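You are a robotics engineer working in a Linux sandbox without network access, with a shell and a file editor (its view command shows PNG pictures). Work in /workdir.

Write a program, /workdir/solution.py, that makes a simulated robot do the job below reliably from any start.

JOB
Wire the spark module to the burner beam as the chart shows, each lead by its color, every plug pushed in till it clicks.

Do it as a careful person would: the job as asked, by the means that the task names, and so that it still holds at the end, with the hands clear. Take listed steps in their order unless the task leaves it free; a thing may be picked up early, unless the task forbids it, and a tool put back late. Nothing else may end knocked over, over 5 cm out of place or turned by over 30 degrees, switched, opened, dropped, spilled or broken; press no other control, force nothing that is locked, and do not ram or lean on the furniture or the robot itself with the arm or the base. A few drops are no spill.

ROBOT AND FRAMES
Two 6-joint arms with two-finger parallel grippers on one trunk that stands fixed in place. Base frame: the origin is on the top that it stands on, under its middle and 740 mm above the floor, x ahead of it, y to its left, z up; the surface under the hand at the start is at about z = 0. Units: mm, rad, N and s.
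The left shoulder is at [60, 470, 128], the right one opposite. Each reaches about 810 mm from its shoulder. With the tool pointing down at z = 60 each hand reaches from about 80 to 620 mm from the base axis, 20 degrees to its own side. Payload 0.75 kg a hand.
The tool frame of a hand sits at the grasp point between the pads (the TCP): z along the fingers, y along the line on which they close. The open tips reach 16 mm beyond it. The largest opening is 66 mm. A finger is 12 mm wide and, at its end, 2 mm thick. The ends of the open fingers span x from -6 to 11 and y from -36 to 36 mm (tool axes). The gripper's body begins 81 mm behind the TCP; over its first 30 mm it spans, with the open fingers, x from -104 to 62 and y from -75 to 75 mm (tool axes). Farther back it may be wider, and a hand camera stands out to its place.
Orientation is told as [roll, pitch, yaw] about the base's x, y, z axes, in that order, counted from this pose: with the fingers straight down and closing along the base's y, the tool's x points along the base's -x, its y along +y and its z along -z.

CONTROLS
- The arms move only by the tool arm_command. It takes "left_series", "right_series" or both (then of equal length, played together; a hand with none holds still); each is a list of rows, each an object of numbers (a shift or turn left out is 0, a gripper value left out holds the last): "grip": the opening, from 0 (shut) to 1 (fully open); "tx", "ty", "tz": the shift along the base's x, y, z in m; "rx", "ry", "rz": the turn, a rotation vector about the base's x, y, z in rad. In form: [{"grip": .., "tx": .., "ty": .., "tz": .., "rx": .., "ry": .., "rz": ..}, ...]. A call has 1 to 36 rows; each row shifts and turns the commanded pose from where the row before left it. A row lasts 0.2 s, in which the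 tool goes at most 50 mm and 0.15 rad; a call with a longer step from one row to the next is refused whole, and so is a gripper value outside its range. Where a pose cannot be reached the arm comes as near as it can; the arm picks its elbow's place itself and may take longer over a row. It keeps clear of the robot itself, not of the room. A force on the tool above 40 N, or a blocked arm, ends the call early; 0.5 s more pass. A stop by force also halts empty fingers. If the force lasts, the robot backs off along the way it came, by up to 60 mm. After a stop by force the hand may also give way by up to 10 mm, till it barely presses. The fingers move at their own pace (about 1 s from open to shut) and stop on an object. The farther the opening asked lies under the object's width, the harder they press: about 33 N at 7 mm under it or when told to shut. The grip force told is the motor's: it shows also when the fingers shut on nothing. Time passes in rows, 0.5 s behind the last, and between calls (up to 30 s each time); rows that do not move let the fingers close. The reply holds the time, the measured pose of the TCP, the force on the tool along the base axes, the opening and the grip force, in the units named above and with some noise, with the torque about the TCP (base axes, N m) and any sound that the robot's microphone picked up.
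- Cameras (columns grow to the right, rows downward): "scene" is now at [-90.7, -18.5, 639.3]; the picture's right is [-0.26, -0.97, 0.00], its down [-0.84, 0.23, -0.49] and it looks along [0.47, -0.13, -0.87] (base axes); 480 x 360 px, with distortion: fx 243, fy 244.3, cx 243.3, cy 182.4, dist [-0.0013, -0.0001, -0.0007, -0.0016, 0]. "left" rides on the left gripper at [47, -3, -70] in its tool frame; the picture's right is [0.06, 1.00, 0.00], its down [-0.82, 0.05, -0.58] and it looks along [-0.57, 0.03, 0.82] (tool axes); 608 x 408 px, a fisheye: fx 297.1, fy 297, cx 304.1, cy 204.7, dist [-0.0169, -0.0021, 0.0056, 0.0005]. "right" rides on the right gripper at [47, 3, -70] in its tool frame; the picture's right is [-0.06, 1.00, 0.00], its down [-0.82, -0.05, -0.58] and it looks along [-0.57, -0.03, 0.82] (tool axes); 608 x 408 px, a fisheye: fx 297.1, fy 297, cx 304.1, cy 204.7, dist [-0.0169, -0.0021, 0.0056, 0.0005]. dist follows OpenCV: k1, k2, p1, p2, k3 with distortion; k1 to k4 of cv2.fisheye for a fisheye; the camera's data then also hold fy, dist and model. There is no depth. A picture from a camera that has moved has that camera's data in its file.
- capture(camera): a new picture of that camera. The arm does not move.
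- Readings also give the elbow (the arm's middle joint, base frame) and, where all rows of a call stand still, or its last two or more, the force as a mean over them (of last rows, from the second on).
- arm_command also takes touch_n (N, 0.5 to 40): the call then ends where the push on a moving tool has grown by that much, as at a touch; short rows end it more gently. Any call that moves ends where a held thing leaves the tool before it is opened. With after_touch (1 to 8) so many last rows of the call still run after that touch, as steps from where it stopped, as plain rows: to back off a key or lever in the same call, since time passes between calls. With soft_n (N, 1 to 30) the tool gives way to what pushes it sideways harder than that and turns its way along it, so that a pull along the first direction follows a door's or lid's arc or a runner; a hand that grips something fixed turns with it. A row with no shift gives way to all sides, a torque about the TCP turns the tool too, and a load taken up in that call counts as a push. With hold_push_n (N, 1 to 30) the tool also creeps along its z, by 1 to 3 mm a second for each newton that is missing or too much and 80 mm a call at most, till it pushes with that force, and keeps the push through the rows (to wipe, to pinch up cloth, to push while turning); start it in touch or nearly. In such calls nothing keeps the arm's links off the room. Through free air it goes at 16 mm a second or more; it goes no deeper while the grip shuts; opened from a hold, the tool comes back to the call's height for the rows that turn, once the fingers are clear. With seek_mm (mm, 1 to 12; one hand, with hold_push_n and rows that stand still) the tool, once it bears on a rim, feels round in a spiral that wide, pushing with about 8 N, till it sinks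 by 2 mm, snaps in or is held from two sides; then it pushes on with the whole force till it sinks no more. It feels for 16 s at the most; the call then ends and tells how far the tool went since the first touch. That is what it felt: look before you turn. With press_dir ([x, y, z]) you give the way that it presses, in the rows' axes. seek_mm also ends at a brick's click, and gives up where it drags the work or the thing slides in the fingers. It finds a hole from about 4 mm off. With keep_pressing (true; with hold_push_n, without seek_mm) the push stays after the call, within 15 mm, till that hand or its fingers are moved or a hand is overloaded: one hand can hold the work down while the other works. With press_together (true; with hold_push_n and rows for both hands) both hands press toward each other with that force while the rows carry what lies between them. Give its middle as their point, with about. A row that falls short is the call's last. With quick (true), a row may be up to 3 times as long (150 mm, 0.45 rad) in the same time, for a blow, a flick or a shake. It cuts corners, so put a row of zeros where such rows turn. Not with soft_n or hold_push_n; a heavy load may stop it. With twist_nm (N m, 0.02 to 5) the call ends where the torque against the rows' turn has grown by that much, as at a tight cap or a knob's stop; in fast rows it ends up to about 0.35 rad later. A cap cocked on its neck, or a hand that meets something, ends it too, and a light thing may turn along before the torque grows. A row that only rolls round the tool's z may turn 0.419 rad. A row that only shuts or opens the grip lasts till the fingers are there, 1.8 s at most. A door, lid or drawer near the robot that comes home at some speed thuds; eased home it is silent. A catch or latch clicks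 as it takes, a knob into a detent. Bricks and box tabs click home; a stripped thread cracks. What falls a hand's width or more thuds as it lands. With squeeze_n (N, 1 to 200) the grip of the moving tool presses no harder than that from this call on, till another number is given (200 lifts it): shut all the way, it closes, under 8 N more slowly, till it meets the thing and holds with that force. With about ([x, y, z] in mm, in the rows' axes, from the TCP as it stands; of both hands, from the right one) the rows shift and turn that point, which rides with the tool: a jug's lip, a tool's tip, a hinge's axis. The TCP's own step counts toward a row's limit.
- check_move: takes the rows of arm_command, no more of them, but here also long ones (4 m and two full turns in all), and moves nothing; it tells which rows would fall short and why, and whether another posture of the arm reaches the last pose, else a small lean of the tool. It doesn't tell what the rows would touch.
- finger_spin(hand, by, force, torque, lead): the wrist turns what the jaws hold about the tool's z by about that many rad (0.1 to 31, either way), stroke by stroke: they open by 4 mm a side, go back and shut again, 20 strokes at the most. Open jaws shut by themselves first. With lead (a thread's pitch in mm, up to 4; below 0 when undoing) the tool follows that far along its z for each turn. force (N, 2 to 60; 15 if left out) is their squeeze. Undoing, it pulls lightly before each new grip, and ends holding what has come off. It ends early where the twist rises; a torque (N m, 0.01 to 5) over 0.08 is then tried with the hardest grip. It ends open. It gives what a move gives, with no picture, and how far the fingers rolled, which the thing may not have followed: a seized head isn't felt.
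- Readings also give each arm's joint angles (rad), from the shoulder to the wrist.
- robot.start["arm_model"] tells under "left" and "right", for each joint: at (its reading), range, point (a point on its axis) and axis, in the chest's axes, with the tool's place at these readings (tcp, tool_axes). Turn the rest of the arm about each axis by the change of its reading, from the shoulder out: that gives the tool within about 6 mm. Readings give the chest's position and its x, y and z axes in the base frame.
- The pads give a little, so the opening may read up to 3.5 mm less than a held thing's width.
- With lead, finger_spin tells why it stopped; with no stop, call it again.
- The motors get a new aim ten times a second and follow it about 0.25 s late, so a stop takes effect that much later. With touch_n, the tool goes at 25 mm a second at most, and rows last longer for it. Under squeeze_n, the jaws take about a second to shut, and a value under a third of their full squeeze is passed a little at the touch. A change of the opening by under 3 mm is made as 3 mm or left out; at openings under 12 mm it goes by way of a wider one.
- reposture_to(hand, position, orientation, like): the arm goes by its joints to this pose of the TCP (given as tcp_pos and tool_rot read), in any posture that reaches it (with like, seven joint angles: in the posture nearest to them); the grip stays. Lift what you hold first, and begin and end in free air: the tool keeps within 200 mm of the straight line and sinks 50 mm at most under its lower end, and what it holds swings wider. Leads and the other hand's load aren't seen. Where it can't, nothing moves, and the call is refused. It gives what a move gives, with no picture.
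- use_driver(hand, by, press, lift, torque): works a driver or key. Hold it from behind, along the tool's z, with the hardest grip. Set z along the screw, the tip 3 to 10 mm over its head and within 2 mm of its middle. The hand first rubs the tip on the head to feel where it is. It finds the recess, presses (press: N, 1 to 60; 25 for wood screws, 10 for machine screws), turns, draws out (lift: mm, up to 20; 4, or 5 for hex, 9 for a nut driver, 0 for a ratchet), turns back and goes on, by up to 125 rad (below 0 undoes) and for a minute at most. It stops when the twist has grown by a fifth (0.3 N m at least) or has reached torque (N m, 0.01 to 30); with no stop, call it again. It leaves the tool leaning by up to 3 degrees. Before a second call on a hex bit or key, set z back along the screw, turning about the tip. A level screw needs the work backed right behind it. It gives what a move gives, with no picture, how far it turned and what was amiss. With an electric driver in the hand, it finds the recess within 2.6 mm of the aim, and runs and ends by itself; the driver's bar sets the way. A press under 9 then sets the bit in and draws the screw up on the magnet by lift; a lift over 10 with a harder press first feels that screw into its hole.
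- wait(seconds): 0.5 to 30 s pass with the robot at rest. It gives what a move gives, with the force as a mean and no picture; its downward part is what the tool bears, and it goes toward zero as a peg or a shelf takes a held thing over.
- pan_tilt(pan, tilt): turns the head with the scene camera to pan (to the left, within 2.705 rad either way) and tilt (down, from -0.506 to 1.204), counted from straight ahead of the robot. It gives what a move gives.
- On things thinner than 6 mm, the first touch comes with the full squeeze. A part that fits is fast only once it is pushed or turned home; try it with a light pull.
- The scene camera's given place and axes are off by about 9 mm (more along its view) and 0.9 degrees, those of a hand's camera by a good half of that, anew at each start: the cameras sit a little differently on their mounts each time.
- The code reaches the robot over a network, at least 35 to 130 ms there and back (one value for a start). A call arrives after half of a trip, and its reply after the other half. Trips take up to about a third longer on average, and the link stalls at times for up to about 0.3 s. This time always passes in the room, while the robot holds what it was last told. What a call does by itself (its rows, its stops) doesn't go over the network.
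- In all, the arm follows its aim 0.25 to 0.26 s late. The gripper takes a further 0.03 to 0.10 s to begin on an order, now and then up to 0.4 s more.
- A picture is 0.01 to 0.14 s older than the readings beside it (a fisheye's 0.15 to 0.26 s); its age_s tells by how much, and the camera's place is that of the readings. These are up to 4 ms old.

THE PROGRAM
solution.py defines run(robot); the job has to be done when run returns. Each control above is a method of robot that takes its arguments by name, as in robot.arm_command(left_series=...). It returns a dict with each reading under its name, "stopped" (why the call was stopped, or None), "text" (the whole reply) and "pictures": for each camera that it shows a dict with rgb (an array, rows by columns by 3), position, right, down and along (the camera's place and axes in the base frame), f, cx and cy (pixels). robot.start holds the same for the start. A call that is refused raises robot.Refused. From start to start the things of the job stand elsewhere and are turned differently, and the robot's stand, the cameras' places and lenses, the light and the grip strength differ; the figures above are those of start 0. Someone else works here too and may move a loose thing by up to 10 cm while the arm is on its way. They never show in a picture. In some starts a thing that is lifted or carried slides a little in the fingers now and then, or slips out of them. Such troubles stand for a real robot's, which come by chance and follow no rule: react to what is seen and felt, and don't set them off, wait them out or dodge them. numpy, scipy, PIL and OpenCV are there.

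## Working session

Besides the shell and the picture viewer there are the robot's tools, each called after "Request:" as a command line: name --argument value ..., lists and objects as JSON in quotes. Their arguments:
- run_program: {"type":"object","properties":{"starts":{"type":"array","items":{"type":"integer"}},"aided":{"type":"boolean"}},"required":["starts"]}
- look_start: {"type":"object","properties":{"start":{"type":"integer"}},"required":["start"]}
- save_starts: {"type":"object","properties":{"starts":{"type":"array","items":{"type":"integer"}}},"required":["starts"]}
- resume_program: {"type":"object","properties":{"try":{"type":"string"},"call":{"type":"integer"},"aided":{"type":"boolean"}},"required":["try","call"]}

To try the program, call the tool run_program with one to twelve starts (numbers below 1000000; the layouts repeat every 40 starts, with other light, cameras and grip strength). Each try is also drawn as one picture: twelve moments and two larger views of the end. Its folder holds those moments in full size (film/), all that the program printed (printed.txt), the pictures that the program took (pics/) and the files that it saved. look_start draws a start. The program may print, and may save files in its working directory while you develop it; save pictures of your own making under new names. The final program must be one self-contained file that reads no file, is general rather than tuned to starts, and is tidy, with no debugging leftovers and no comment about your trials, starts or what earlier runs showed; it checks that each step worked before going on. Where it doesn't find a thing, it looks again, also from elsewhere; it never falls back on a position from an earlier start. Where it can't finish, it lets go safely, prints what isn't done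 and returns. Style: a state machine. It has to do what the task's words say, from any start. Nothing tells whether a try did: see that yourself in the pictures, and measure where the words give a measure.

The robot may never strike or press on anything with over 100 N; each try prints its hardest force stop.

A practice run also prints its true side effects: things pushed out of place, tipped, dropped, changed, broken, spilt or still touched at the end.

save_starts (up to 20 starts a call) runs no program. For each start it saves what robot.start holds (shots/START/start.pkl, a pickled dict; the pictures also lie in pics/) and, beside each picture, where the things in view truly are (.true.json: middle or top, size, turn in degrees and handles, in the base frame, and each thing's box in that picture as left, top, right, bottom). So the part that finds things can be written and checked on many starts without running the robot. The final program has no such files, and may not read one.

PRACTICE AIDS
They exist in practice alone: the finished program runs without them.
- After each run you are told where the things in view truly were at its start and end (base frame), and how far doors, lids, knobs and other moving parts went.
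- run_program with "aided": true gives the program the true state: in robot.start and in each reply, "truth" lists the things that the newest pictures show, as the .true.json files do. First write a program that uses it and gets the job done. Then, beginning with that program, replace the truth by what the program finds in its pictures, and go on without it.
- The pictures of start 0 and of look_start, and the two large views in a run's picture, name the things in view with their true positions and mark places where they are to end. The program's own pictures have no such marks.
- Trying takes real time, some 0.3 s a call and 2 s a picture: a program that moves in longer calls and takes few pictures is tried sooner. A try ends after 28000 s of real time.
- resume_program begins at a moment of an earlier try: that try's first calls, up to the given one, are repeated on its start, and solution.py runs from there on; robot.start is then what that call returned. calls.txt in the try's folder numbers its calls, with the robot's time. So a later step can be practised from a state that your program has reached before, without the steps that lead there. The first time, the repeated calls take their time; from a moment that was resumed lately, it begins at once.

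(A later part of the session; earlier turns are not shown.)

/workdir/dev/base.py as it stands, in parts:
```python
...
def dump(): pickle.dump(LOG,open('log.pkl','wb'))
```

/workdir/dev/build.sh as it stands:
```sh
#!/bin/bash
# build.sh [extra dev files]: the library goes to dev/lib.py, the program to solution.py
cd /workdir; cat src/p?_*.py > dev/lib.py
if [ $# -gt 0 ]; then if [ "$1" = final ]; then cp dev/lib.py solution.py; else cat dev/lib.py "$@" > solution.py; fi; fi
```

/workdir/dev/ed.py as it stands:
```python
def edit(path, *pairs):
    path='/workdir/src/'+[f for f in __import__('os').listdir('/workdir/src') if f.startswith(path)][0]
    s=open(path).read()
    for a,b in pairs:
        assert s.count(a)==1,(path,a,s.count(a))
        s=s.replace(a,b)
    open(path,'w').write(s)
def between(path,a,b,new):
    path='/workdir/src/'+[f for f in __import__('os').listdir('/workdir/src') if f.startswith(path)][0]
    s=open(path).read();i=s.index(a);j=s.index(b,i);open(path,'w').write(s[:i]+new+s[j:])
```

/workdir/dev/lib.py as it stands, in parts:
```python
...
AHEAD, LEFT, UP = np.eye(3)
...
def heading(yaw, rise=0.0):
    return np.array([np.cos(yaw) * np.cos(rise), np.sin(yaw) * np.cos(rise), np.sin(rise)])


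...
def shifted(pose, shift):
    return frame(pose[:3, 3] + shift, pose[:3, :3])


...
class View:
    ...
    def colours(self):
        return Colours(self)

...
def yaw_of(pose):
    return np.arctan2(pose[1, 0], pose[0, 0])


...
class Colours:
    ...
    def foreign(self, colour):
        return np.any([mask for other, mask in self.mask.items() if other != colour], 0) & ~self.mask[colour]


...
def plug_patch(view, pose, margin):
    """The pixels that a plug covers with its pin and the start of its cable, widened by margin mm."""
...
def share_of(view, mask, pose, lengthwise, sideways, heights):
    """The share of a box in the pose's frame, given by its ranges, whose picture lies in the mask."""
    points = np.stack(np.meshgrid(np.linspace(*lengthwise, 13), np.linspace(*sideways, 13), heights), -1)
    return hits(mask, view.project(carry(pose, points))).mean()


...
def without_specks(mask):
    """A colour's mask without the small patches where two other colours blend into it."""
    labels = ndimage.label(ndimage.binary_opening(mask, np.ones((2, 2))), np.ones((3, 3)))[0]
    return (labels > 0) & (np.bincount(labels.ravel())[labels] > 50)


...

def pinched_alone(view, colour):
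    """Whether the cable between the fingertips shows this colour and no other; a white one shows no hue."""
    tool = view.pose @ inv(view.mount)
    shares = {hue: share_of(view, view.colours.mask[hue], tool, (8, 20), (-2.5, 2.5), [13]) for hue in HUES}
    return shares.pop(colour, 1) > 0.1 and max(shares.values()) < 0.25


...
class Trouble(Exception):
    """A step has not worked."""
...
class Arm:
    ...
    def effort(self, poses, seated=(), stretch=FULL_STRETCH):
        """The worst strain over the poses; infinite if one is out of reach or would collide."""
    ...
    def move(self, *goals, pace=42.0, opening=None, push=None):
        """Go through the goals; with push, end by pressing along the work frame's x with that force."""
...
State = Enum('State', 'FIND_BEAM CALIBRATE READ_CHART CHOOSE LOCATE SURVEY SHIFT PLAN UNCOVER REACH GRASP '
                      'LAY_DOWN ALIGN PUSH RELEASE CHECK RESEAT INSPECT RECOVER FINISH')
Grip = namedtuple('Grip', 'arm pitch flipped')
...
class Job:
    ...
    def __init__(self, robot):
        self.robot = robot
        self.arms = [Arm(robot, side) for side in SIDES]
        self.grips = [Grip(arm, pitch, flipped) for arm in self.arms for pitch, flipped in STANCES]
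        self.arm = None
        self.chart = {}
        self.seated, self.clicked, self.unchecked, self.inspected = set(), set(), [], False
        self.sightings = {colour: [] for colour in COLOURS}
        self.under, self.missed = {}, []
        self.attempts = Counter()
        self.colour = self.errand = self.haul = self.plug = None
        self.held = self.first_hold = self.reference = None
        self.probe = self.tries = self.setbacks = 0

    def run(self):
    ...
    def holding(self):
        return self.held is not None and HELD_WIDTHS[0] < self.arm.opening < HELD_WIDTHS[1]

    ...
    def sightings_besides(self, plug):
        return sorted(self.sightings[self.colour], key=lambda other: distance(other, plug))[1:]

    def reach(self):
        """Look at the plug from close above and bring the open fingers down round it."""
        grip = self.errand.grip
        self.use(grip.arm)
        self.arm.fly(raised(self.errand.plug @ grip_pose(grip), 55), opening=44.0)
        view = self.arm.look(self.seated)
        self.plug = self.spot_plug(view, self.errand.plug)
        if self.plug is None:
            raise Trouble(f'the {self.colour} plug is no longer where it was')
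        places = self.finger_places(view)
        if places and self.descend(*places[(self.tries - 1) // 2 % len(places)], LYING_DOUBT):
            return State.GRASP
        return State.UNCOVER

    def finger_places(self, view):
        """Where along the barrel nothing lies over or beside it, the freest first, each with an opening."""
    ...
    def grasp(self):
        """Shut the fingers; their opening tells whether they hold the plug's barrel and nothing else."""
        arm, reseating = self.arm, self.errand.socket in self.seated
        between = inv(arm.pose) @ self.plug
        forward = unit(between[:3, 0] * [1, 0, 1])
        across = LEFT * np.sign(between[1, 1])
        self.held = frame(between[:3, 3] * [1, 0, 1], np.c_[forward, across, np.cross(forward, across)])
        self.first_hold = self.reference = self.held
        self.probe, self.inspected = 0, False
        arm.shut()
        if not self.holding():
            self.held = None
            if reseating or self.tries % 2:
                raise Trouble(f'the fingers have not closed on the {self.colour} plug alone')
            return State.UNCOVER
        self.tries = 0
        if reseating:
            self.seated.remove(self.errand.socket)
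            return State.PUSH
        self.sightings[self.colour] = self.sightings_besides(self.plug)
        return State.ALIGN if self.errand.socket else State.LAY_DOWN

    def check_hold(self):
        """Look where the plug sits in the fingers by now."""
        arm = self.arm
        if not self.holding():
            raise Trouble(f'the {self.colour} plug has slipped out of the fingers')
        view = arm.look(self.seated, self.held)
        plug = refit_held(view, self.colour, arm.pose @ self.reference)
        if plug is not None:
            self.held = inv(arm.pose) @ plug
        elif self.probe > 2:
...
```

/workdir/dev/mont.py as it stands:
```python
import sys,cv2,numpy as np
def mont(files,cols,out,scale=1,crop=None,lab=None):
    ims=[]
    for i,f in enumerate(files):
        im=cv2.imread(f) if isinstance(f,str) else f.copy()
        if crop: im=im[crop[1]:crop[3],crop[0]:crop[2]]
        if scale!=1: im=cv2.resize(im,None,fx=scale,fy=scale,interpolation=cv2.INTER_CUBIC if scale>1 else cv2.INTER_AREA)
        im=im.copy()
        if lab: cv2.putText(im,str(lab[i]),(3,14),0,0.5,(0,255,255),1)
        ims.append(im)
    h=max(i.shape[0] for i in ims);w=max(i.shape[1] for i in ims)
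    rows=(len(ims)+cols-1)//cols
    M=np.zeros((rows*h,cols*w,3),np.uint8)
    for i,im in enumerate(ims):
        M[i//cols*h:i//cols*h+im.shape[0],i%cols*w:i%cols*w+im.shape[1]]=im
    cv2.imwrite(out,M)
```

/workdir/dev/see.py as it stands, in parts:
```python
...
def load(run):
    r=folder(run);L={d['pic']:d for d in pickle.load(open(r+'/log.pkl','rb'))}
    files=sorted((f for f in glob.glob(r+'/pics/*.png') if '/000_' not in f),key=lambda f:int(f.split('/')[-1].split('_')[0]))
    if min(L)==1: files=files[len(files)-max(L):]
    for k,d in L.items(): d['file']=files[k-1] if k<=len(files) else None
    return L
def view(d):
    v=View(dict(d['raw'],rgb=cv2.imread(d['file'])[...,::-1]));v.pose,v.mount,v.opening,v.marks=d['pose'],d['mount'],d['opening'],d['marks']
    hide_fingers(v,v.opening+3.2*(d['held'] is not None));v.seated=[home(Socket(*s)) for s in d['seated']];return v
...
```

View /workdir/runs/027_start33/film.png

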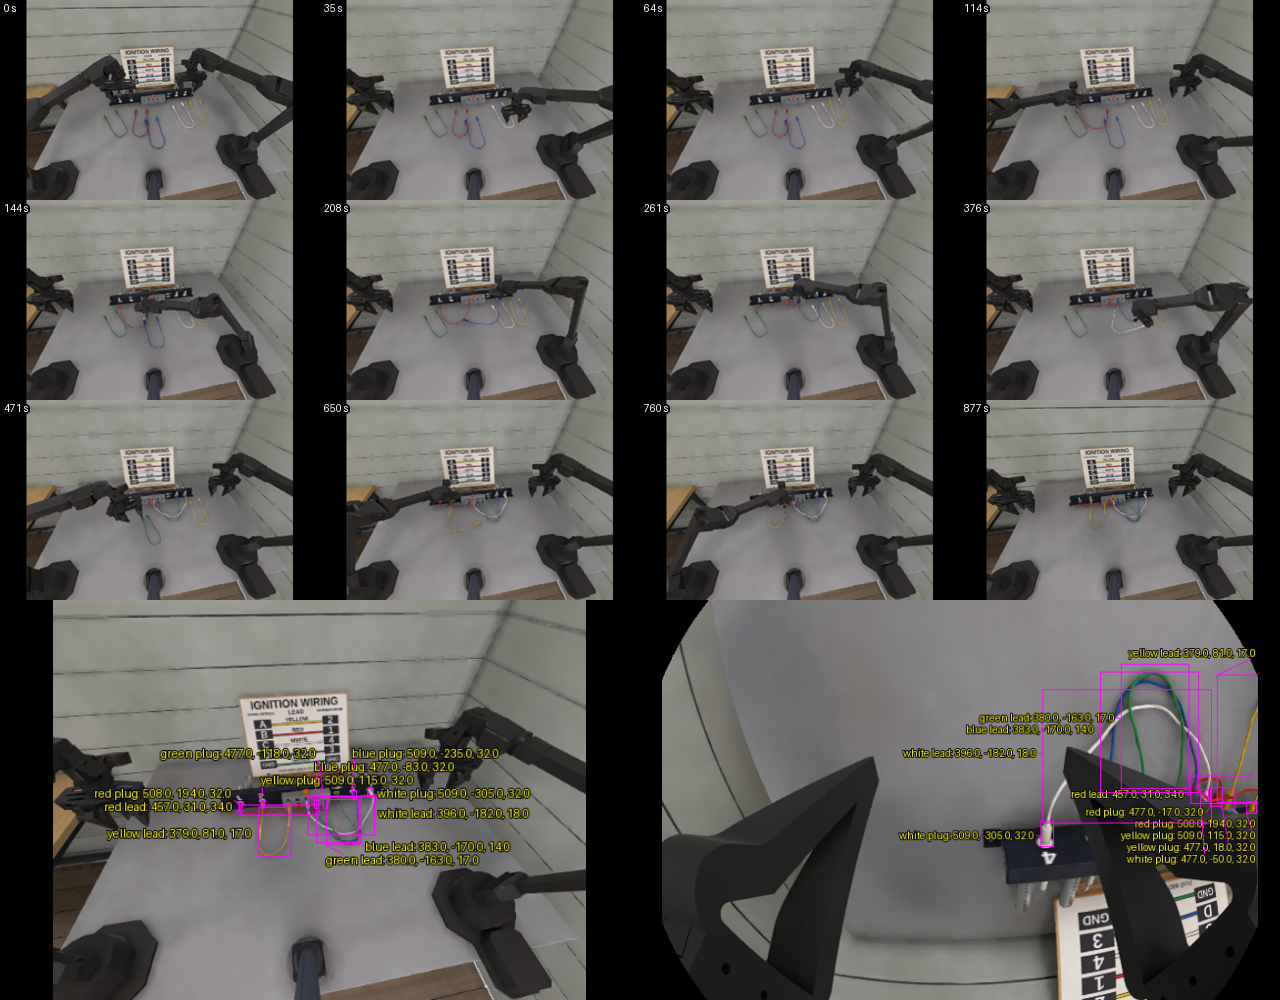

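View /workdir/runs/027_start34/film.png

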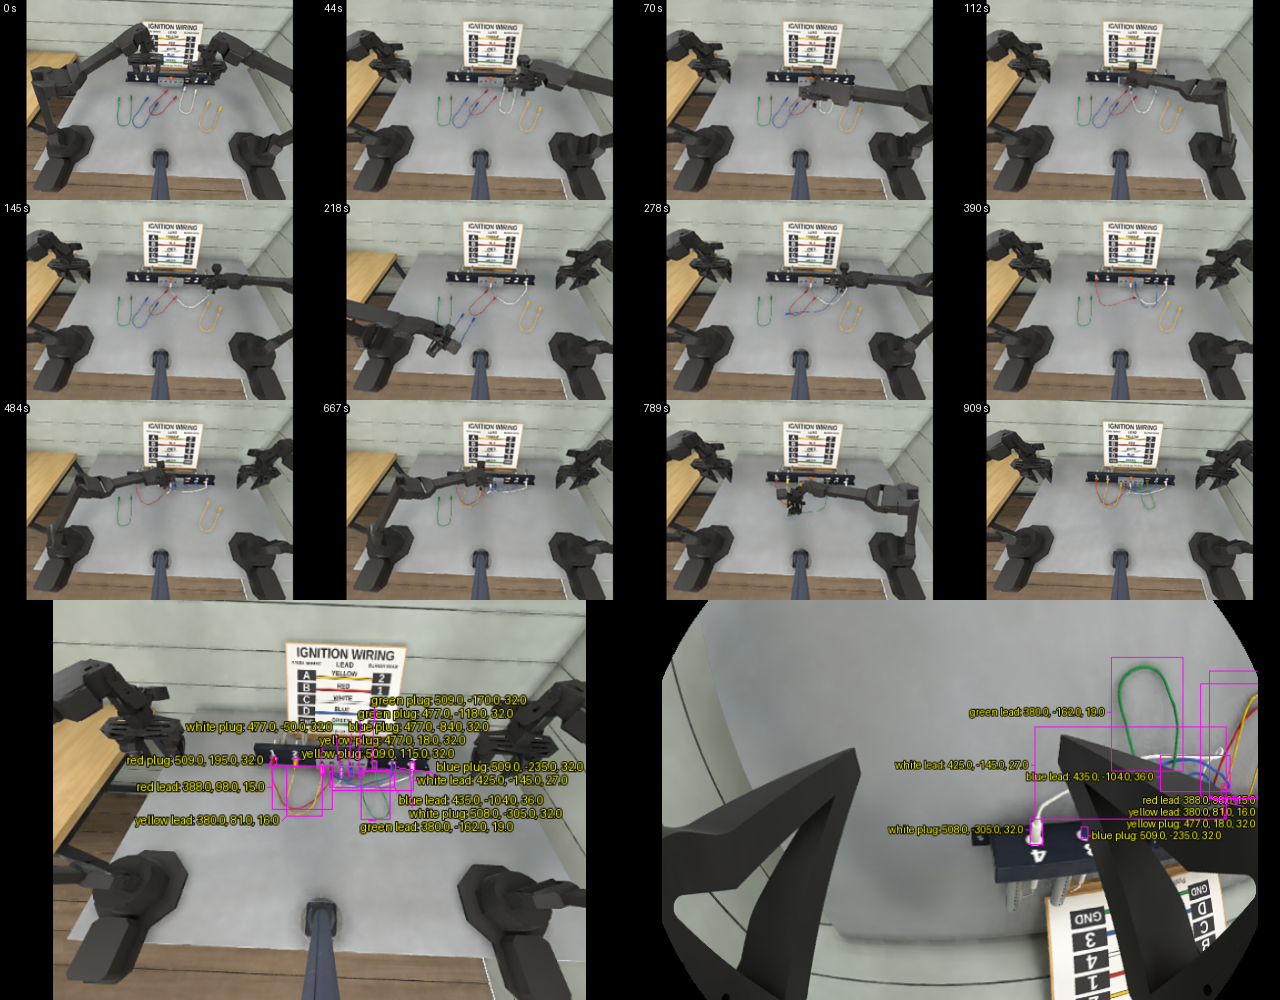

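```bash
cd /workdir; ls runs/027_start33 runs/027_start33/film; ls runs/027_start33/pics | tail -4; tail -5 runs/027_start33/calls.txt | cut -c1-300; grep -i "stop\|snap" runs/027_start33/calls.txt | head -20 | cut -c1-250; cat dev/see.py
```

```text
runs/027_start33:
calls.txt
film
film.png
pics
printed.txt
solution.py

runs/027_start33/film:
00_0s.png
01_35s.png
02_64s.png
03_114s.png
04_144s.png
05_208s.png
06_261s.png
07_376s.png
08_471s.png
09_650s.png
10_760s.png
11_877s.png
559_right.json
559_right.png
561_right.json
561_right.png
510 870.5 s capture
511 872.3 s arm_command
512 873.3 s arm_command
513 874.2 s arm_command
514 876.7 s arm_command
"""see.py RUN pics(comma or a-b) [cols] [scale] [crop]: the pictures of a run with the fits drawn in"""
from lib import *
import sys,pickle,glob
from mont import mont
np.set_printoptions(precision=1,suppress=True,linewidth=200)
def folder(run):
    a=str(run).split('_');return sorted(glob.glob(f'/workdir/runs/{int(a[0]):03d}_'+(f'start{a[1]}' if len(a)>1 else '*')))[0]
def load(run):
    r=folder(run);L={d['pic']:d for d in pickle.load(open(r+'/log.pkl','rb'))}
    files=sorted((f for f in glob.glob(r+'/pics/*.png') if '/000_' not in f),key=lambda f:int(f.split('/')[-1].split('_')[0]))
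    if min(L)==1: files=files[len(files)-max(L):]
    for k,d in L.items(): d['file']=files[k-1] if k<=len(files) else None
    return L
def view(d):
    v=View(dict(d['raw'],rgb=cv2.imread(d['file'])[...,::-1]));v.pose,v.mount,v.opening,v.marks=d['pose'],d['mount'],d['opening'],d['marks']
    hide_fingers(v,v.opening+3.2*(d['held'] is not None));v.seated=[home(Socket(*s)) for s in d['seated']];return v
def draw(d,sc=1,fits=None,v=None):
    v=v or view(d);im=cv2.resize(v.rgb[...,::-1].astype(np.uint8),None,fx=sc,fy=sc,interpolation=cv2.INTER_CUBIC)
    def P(p): return tuple(np.round((np.asarray(p)+.5)*sc-.5).astype(int))
    for p in v.marks.values(): cv2.circle(im,P(p),2,(0,255,0),-1)
    for c,e,r,a in (d['fits'] if fits is None else fits):
        T=r if r is not None else e;px,_,sh=plug_contour(v,T)
        for p,s in zip(px,sh): cv2.circle(im,P(p),1,((255,255,0) if r is not None else (255,0,255)) if s else (90,90,90),-1)
    for course in d.get('courses',[]):
        for T in course: cv2.circle(im,P(v.project(T[:3,3])),1,(255,0,255),-1)
    return im
if __name__=='__main__':
    L=load(sys.argv[1]);ks=[]
    for p in sys.argv[2].split(','): ks+=list(range(int(p.split('-')[0]),int(p.split('-')[-1])+1))
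    ks=[k for k in ks if k in L]
    cols=int(sys.argv[3]) if len(sys.argv)>3 else 3;sc=float(sys.argv[4]) if len(sys.argv)>4 else 0.85
    crop=[int(int(x)*sc) for x in sys.argv[5].split(',')] if len(sys.argv)>5 else None
    mont([draw(L[k],sc) for k in ks],cols,'/workdir/v/a.png',crop=crop,lab=[f"{k} {L[k]['state']}" for k in ks])
```

```bash
cd /workdir; ls runs/027_start33/pics | grep png | wc -l;  ls runs/027_start33/pics | grep png | tail -14 | tr '\n' ' '; cat > dev/last.py <<'E'
import sys,glob,cv2
from mont import mont
ims=[];lab=[]
for a in sys.argv[3:]:
    r,ks=a.split(':');b=r.split('_');fs=sorted(glob.glob(f'/workdir/runs/{int(b[0]):03d}_start{b[1]}/pics/*.png'),key=lambda f:int(f.split('/')[-1].split('_')[0]))
    for k in ks.split(','):
        f=fs[int(k)];ims.append(cv2.resize(cv2.imread(f),None,fx=float(sys.argv[2]),fy=float(sys.argv[2]),interpolation=cv2.INTER_AREA));lab.append(f'{r} {k} '+f.split('/')[-1][:-4])
mont(ims,int(sys.argv[1]),'/workdir/v/a.png',lab=lab)
E
cd dev; python last.py 3 0.8 27_33:-9,-7,-5,-4,-3,-1 27_34:-8,-5,-3
```

```text
173
524_left.png 526_left.png 528_left.png 539_left.png 541_left.png 543_left.png 545_left.png 548_left.png 551_right.png 553_right.png 555_right.png 557_right.png 559_right.png 561_right.png 
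```

View /workdir/v/a.png

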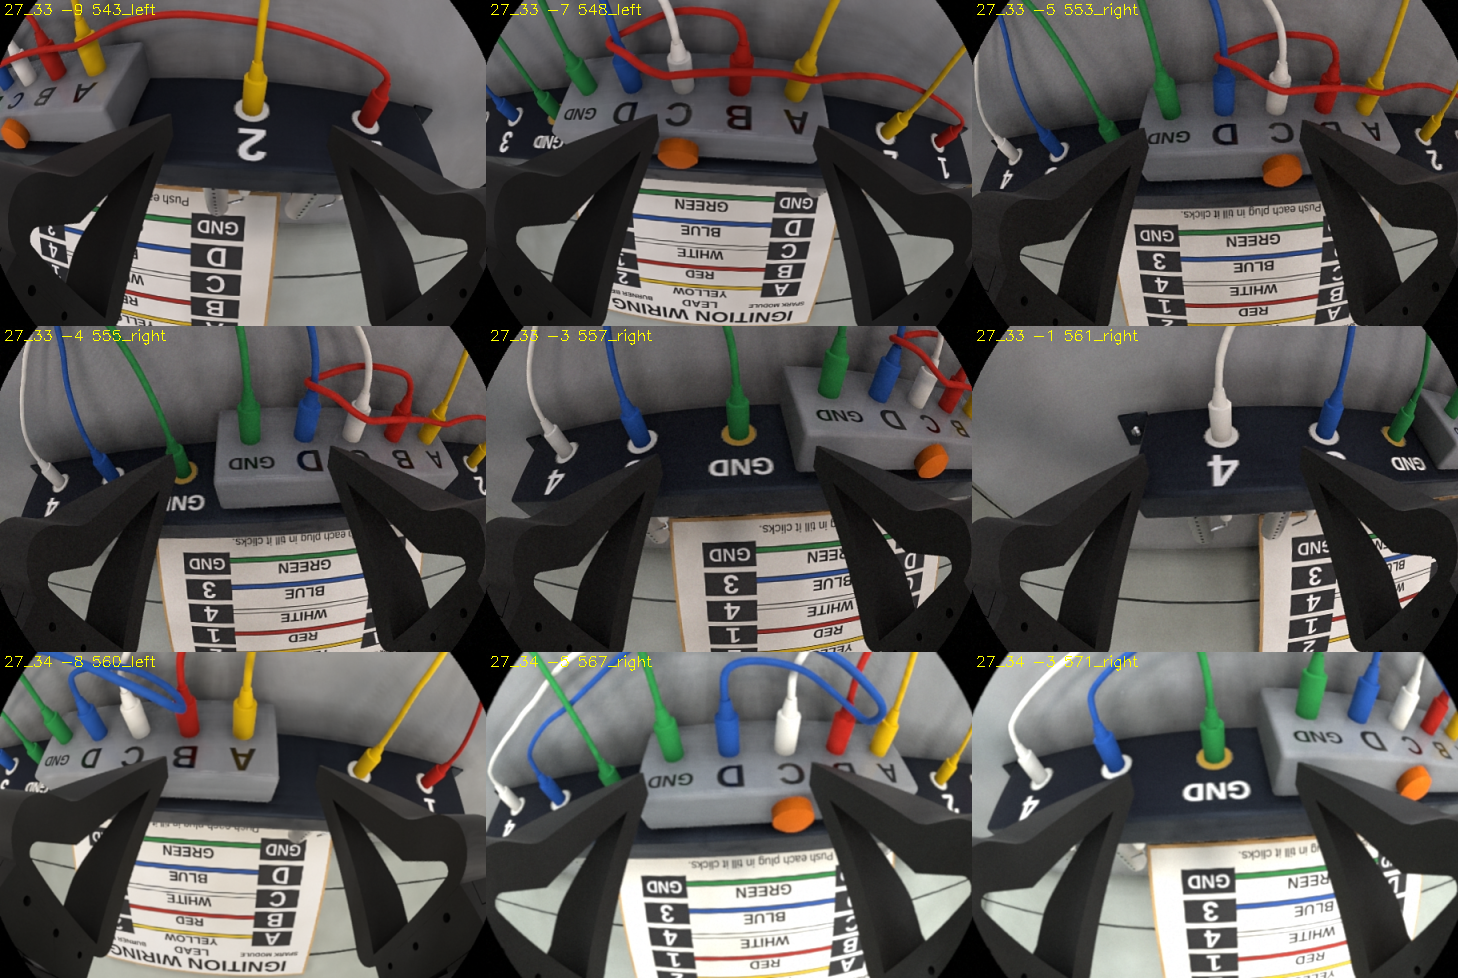

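```bash
cd /workdir/dev; ls ../runs/027_start33/pics | grep png | sort -n | awk '{printf "%d:%s ", NR-1, $1}' | cut -c1-1400; python last.py 4 0.6 27_33:14,15,16,17,18,19,20,27,28,29,30,31,38,39,40,41,42,43,44,45
```

```text
0:000_left.png 1:000_right.png 2:000_scene.png 3:006_left.png 4:008_left.png 5:011_left.png 6:014_left.png 7:016_left.png 8:019_left.png 9:021_left.png 10:024_left.png 11:029_right.png 12:031_right.png 13:033_right.png 14:037_right.png 15:039_right.png 16:042_right.png 17:044_right.png 18:047_right.png 19:049_right.png 20:052_right.png 21:054_right.png 22:057_right.png 23:059_right.png 24:063_left.png 25:066_left.png 26:068_left.png 27:072_left.png 28:074_left.png 29:076_left.png 30:088_left.png 31:091_left.png 32:095_right.png 33:097_right.png 34:099_right.png 35:103_right.png 36:105_right.png 37:107_right.png 38:114_right.png 39:122_right.png 40:125_right.png 41:127_right.png 42:129_right.png 43:132_right.png 44:134_right.png 45:137_right.png 46:140_right.png 47:142_right.png 48:155_right.png 49:158_right.png 50:160_right.png 51:162_right.png 52:164_right.png 53:168_right.png 54:170_right.png 55:172_right.png 56:174_right.png 57:177_right.png 58:180_right.png 59:187_right.png 60:189_right.png 61:191_right.png 62:194_right.png 63:197_right.png 64:204_right.png 65:211_right.png 66:213_right.png 67:215_right.png 68:218_right.png 69:220_right.png 70:223_right.png 71:225_right.png 72:227_right.png 73:233_right.png 74:240_right.png 75:242_right.png 76:245_right.png 77:247_right.png 78:249_right.png 79:252_right.png 80:254_right.png 81:256_right.png 82:269_right.png 83:272_left.png 
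```

View /workdir/v/a.png

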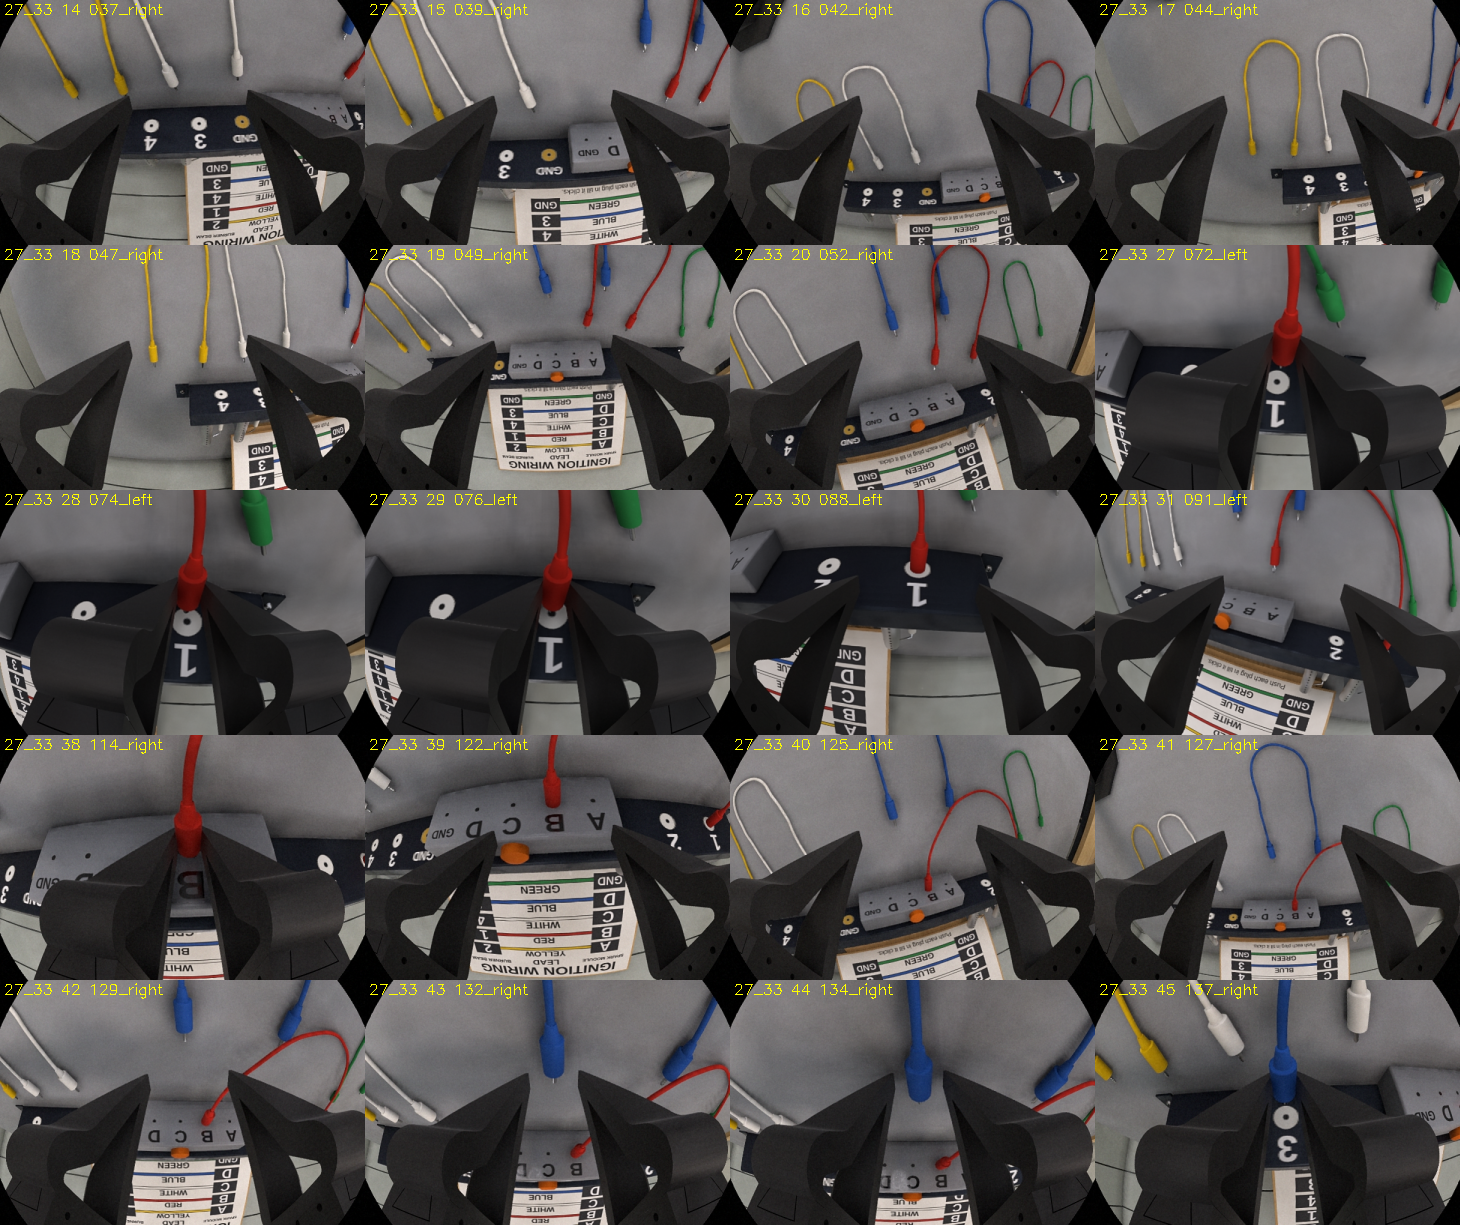

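```bash
cd /workdir/dev; python last.py 4 0.6 27_33:48,49,50,51,52,53,54,55,56,57,58,59,60,61,62,63
```

```text
(no output)
```

View /workdir/v/a.png

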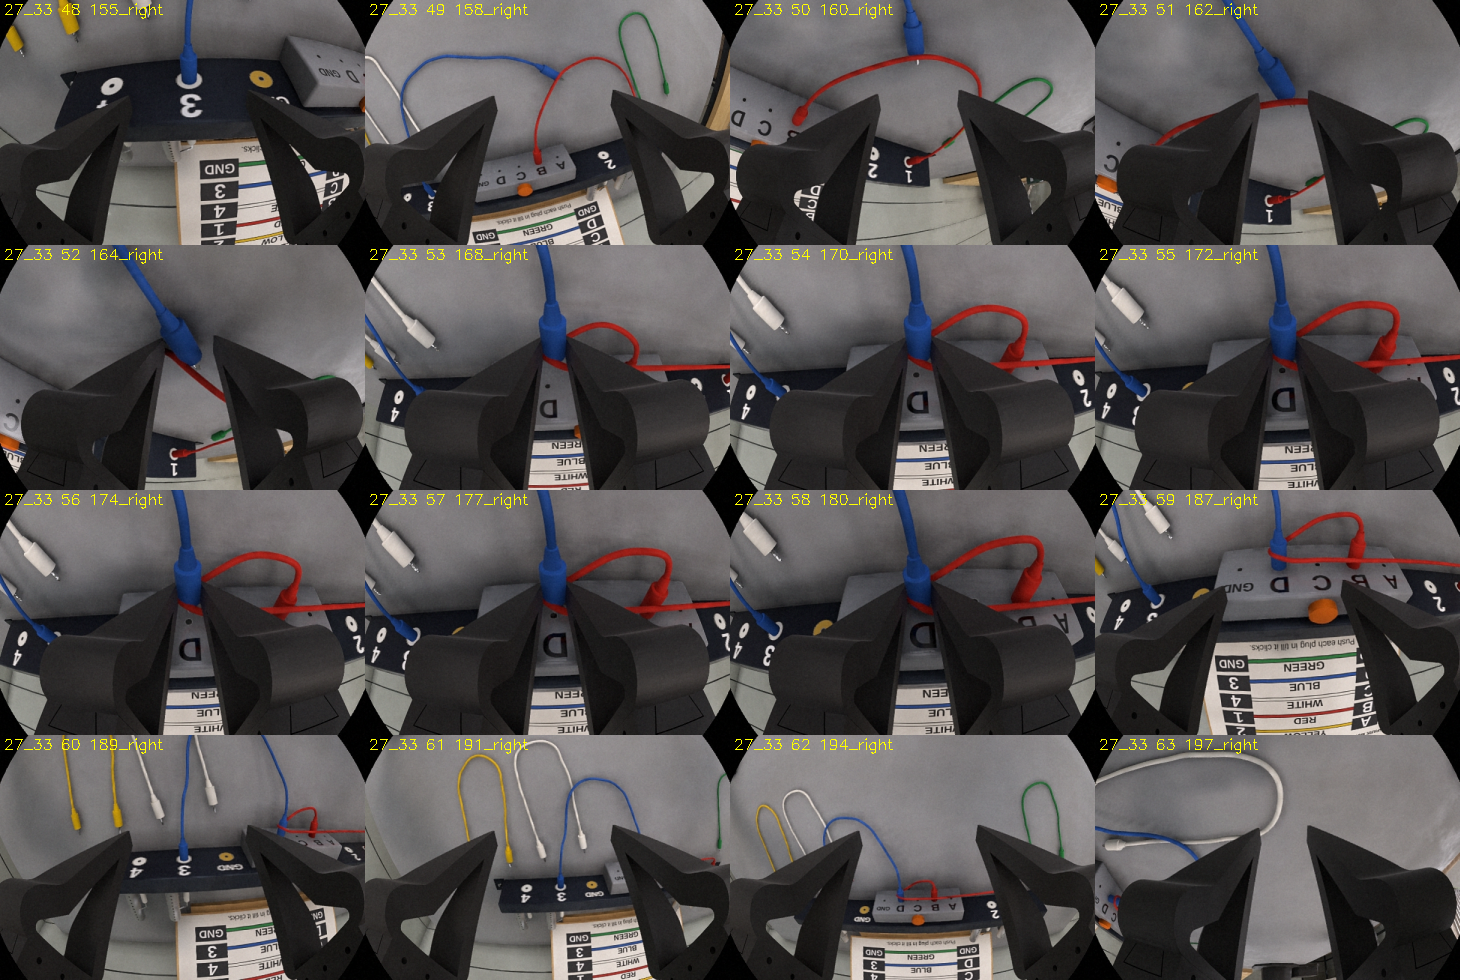

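```bash
cd /workdir/dev; python last.py 5 0.48 27_34:62,63,64,65,66,67,68,69,70,71,72,73,74,75,76,77,78,79,80,81,82,83,84,85,86,87,88,89,90,91
```

```text
(no output)
```

View /workdir/v/a.png

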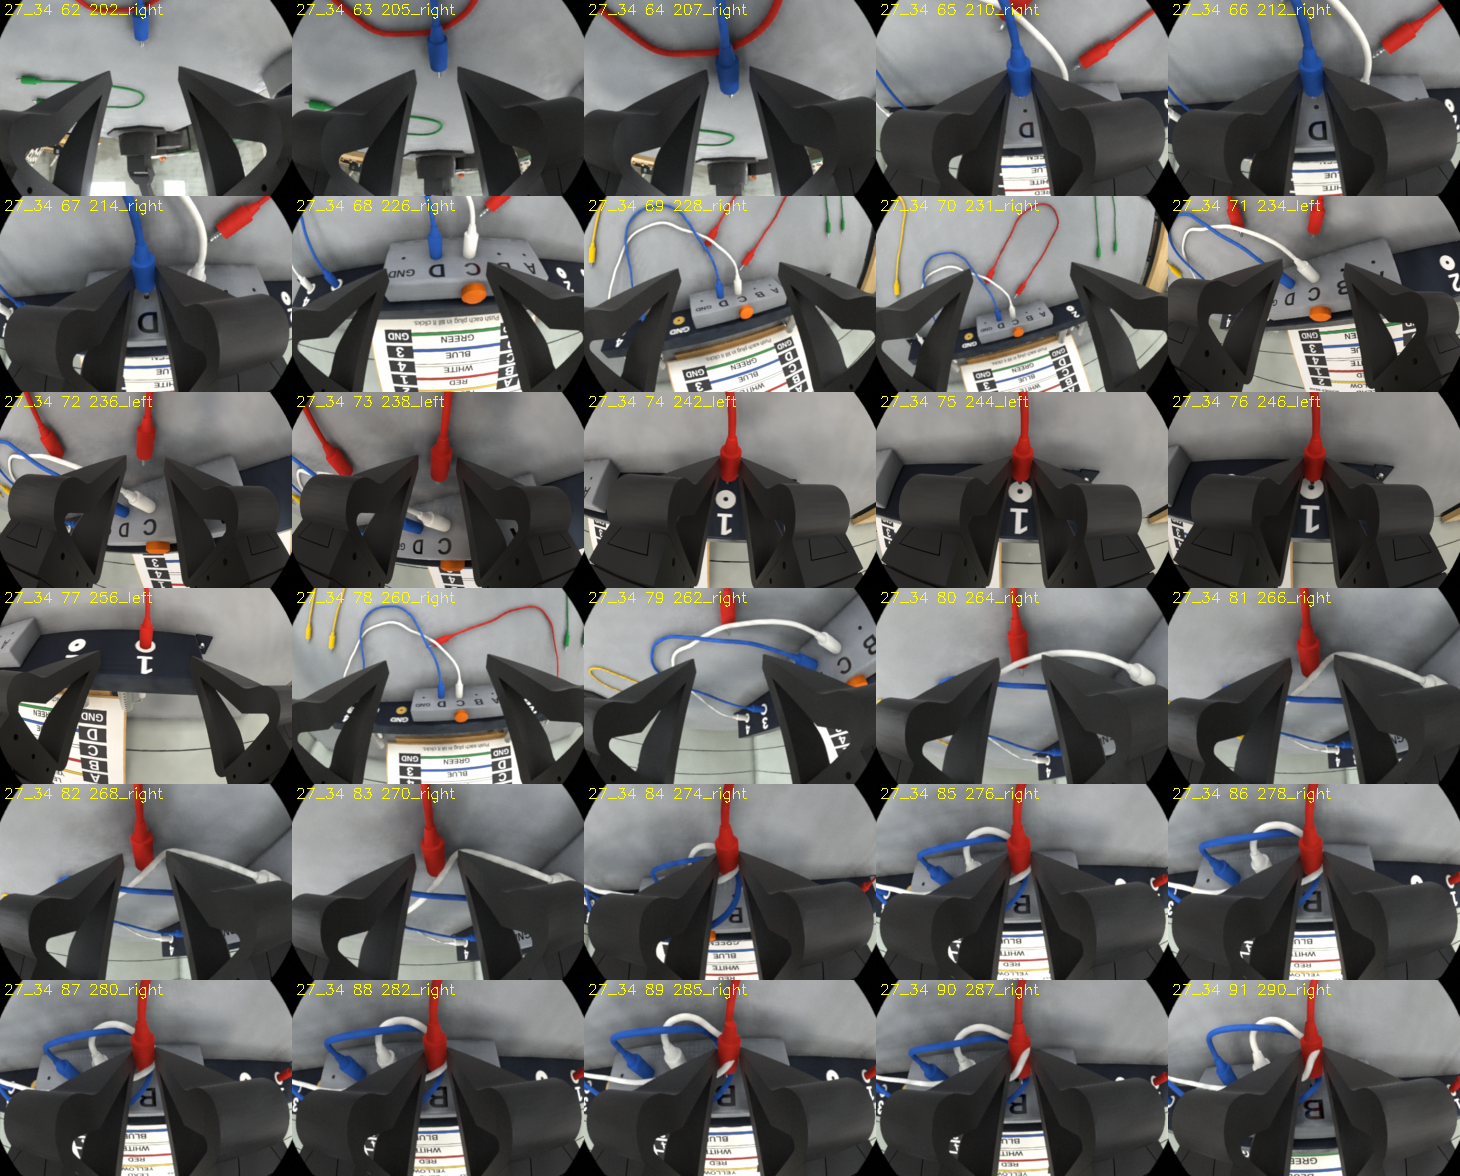

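```bash
cd /workdir/dev; cat > pf.py <<'E'
from see import *
import os
rows=[]
for f in sorted(glob.glob('/workdir/runs/02[456]_start*')):
    b=os.path.basename(f);r=f"{int(b[:3])}_{b.split('start')[1]}";L=load(r);prev=None
    for k in sorted(L):
        d=L[k]
        if d['state']=='reach' and d['opening']>40 and k+1 in L and L[k+1]['state']=='reach' and L[k+1]['fits'] and d['file']:
            c,e=L[k+1]['fits'][0][:2];v=view(d);m=v.colours.foreign(c)
            rows.append((share_of(v,m,e,(8,34),(-6,6),[0,6,12]),share_of(v,without_specks(m)&~plug_patch(v,e,0.5),e,(8,34),(-6,6),[0,6,12]),r,k,c))
a=np.array([r[:2] for r in rows]);print(len(a))
for i in (0,1): print(np.histogram(a[:,i],[0,.001,.01,.02,.03,.05,.08,.12,.2,1])[0])
for r in sorted(rows,key=lambda r:-r[1])[:30]: print('%.2f %.2f %s %d %s'%r)
pickle.dump(rows,open('pf.pkl','wb'))
E
time python pf.py
```

```text
346
[211  49  35  10  19   8   1   5   8]
[312   6   2   3   5   4   2   6   6]
0.34 0.30 24_501 54 yellow
0.26 0.24 26_1013 117 white
0.29 0.23 24_707 81 red
0.26 0.23 25_1013 132 yellow
0.23 0.23 26_1301 57 yellow
0.30 0.21 24_204 107 white
0.20 0.20 26_845 64 red
0.22 0.19 25_845 81 red
0.19 0.19 24_204 84 yellow
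0.14 0.14 26_1244 80 yellow
0.13 0.13 24_541 55 yellow
0.23 0.13 26_887 59 blue
0.13 0.10 24_541 69 white
0.08 0.08 25_971 84 red
0.07 0.07 26_1013 75 green
0.06 0.06 26_887 82 yellow
0.06 0.06 26_761 62 blue
0.06 0.05 24_378 91 yellow
0.05 0.05 25_971 30 white
0.05 0.05 25_971 101 yellow
0.05 0.05 26_1013 90 yellow
0.04 0.04 24_460 71 white
0.03 0.03 25_1013 91 yellow
0.03 0.03 25_1013 76 green
0.05 0.03 25_887 144 green
0.03 0.02 25_1185 70 green
0.04 0.02 24_583 98 green
0.03 0.02 26_761 48 blue
0.01 0.01 24_541 82 white
0.03 0.01 26_1013 95 yellow
real	0m52.715s
user	0m50.170s
sys	0m2.922s
```

```bash
cd /workdir/dev; cat > x3.py <<'E'
from ed import *
edit('p3',('''def pinched_alone(''','''def pin_fouled(view, colour, plug):
    """Whether another cable passes over a plug's pin, or close by it."""
    return share_of(view, view.colours.foreign(colour), plug, (8, 34), (-6, 6), [0, 6, 12]) > 0.04


def pinched_alone('''))
edit('p5',("""        places = self.finger_places(view)
""","""        places, self.fouled = self.finger_places(view), pin_fouled(view, self.colour, self.plug)
"""),
("""        self.held = self.first_hold = self.reference = None
""","""        self.held = self.first_hold = self.reference = None
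        self.fouled = False
"""),
("""        self.sightings[self.colour] = self.sightings_besides(self.plug)
        return State.ALIGN if self.errand.socket else State.LAY_DOWN
""","""        self.sightings[self.colour] = self.sightings_besides(self.plug)
        return State.DRAW_OUT

    def draw_out(self):
        \"\"\"Draw the plug back from under a cable that its pin would otherwise take along.\"\"\"
        back = shifted(self.arm.pose, 4 * UP - 35 * heading(yaw_of(self.plug)))
        if self.fouled and self.arm.effort([back], self.seated) < np.inf:
            self.arm.move(back, pace=8)
        if not self.holding():
            raise Trouble(f'the {self.colour} plug has slipped out of the fingers')
        return State.ALIGN if self.errand.socket else State.LAY_DOWN
"""),
("'LAY_DOWN ALIGN PUSH","'DRAW_OUT LAY_DOWN ALIGN PUSH"))
E
python x3.py; ./build.sh dev/debug.py; awk 'length>120' lib.py; python last.py 5 0.48 27_33:125,127,128,129,130,131,132,133,134,135,136,137,138,139,140,141,142,143,144,145,146,147,148,149,150,151,152,153,154,155
```

```text
(no output)
```

View /workdir/v/a.png

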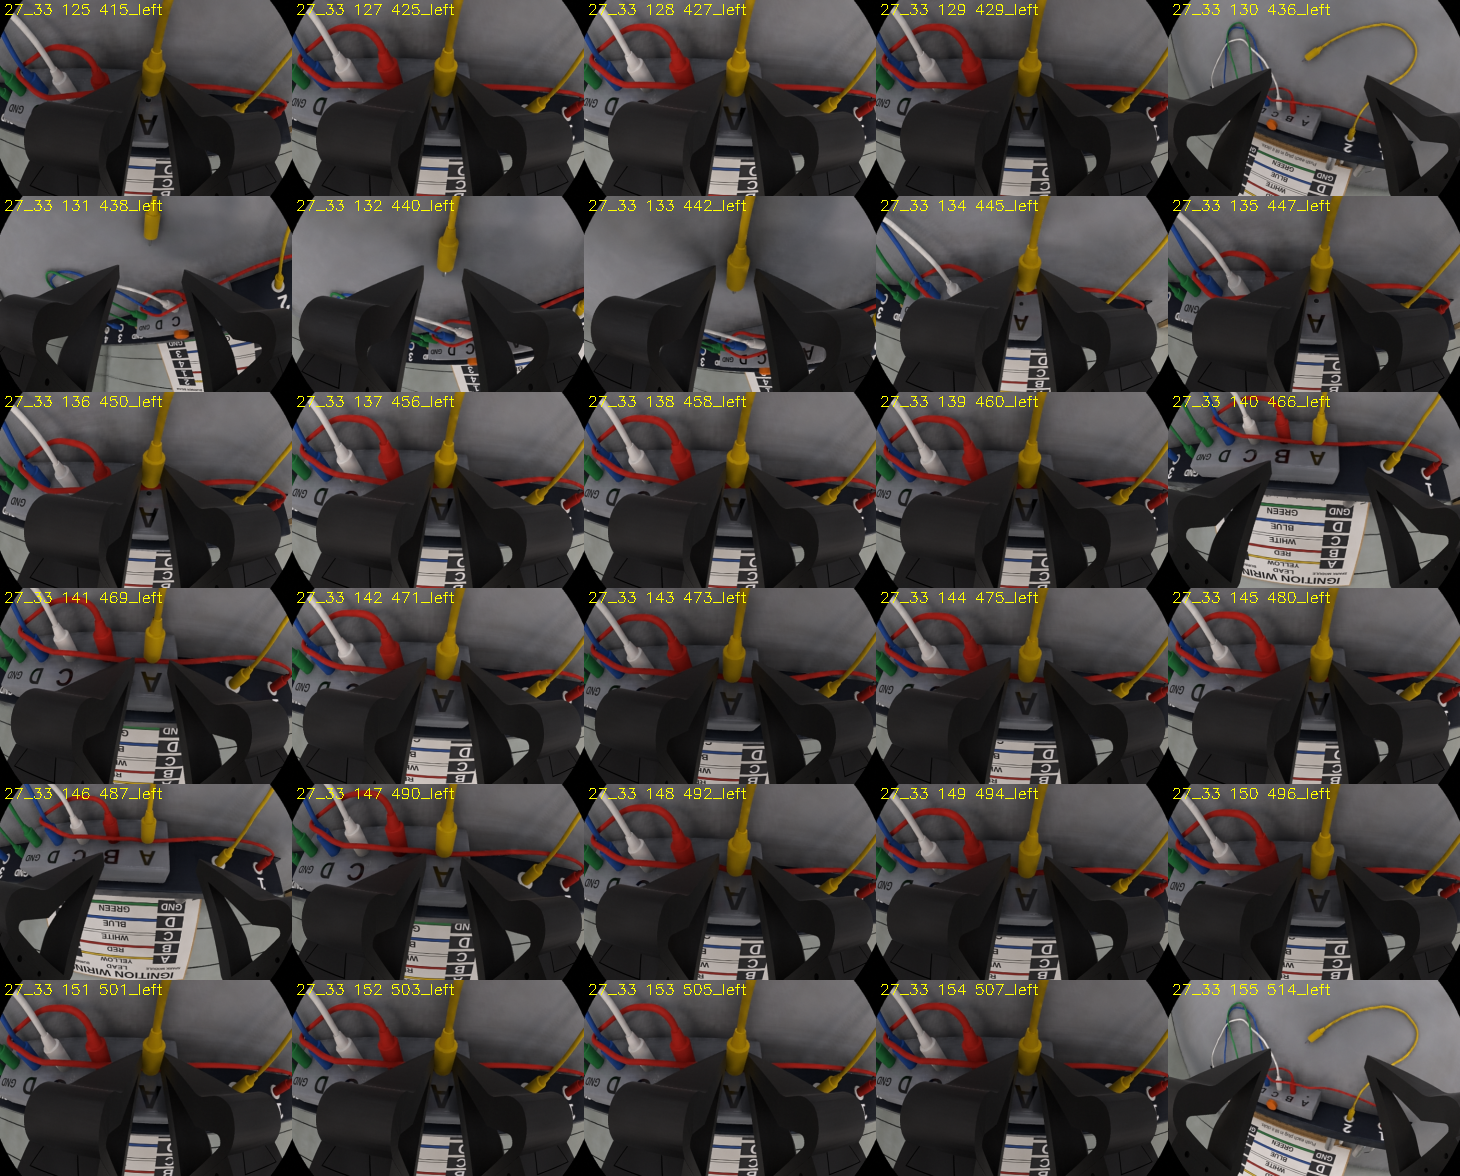

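```bash
cd /workdir/dev; python last.py 3 0.7 27_37:-9,-5,-3 27_38:-9,-7,-3
```

```text
(no output)
```

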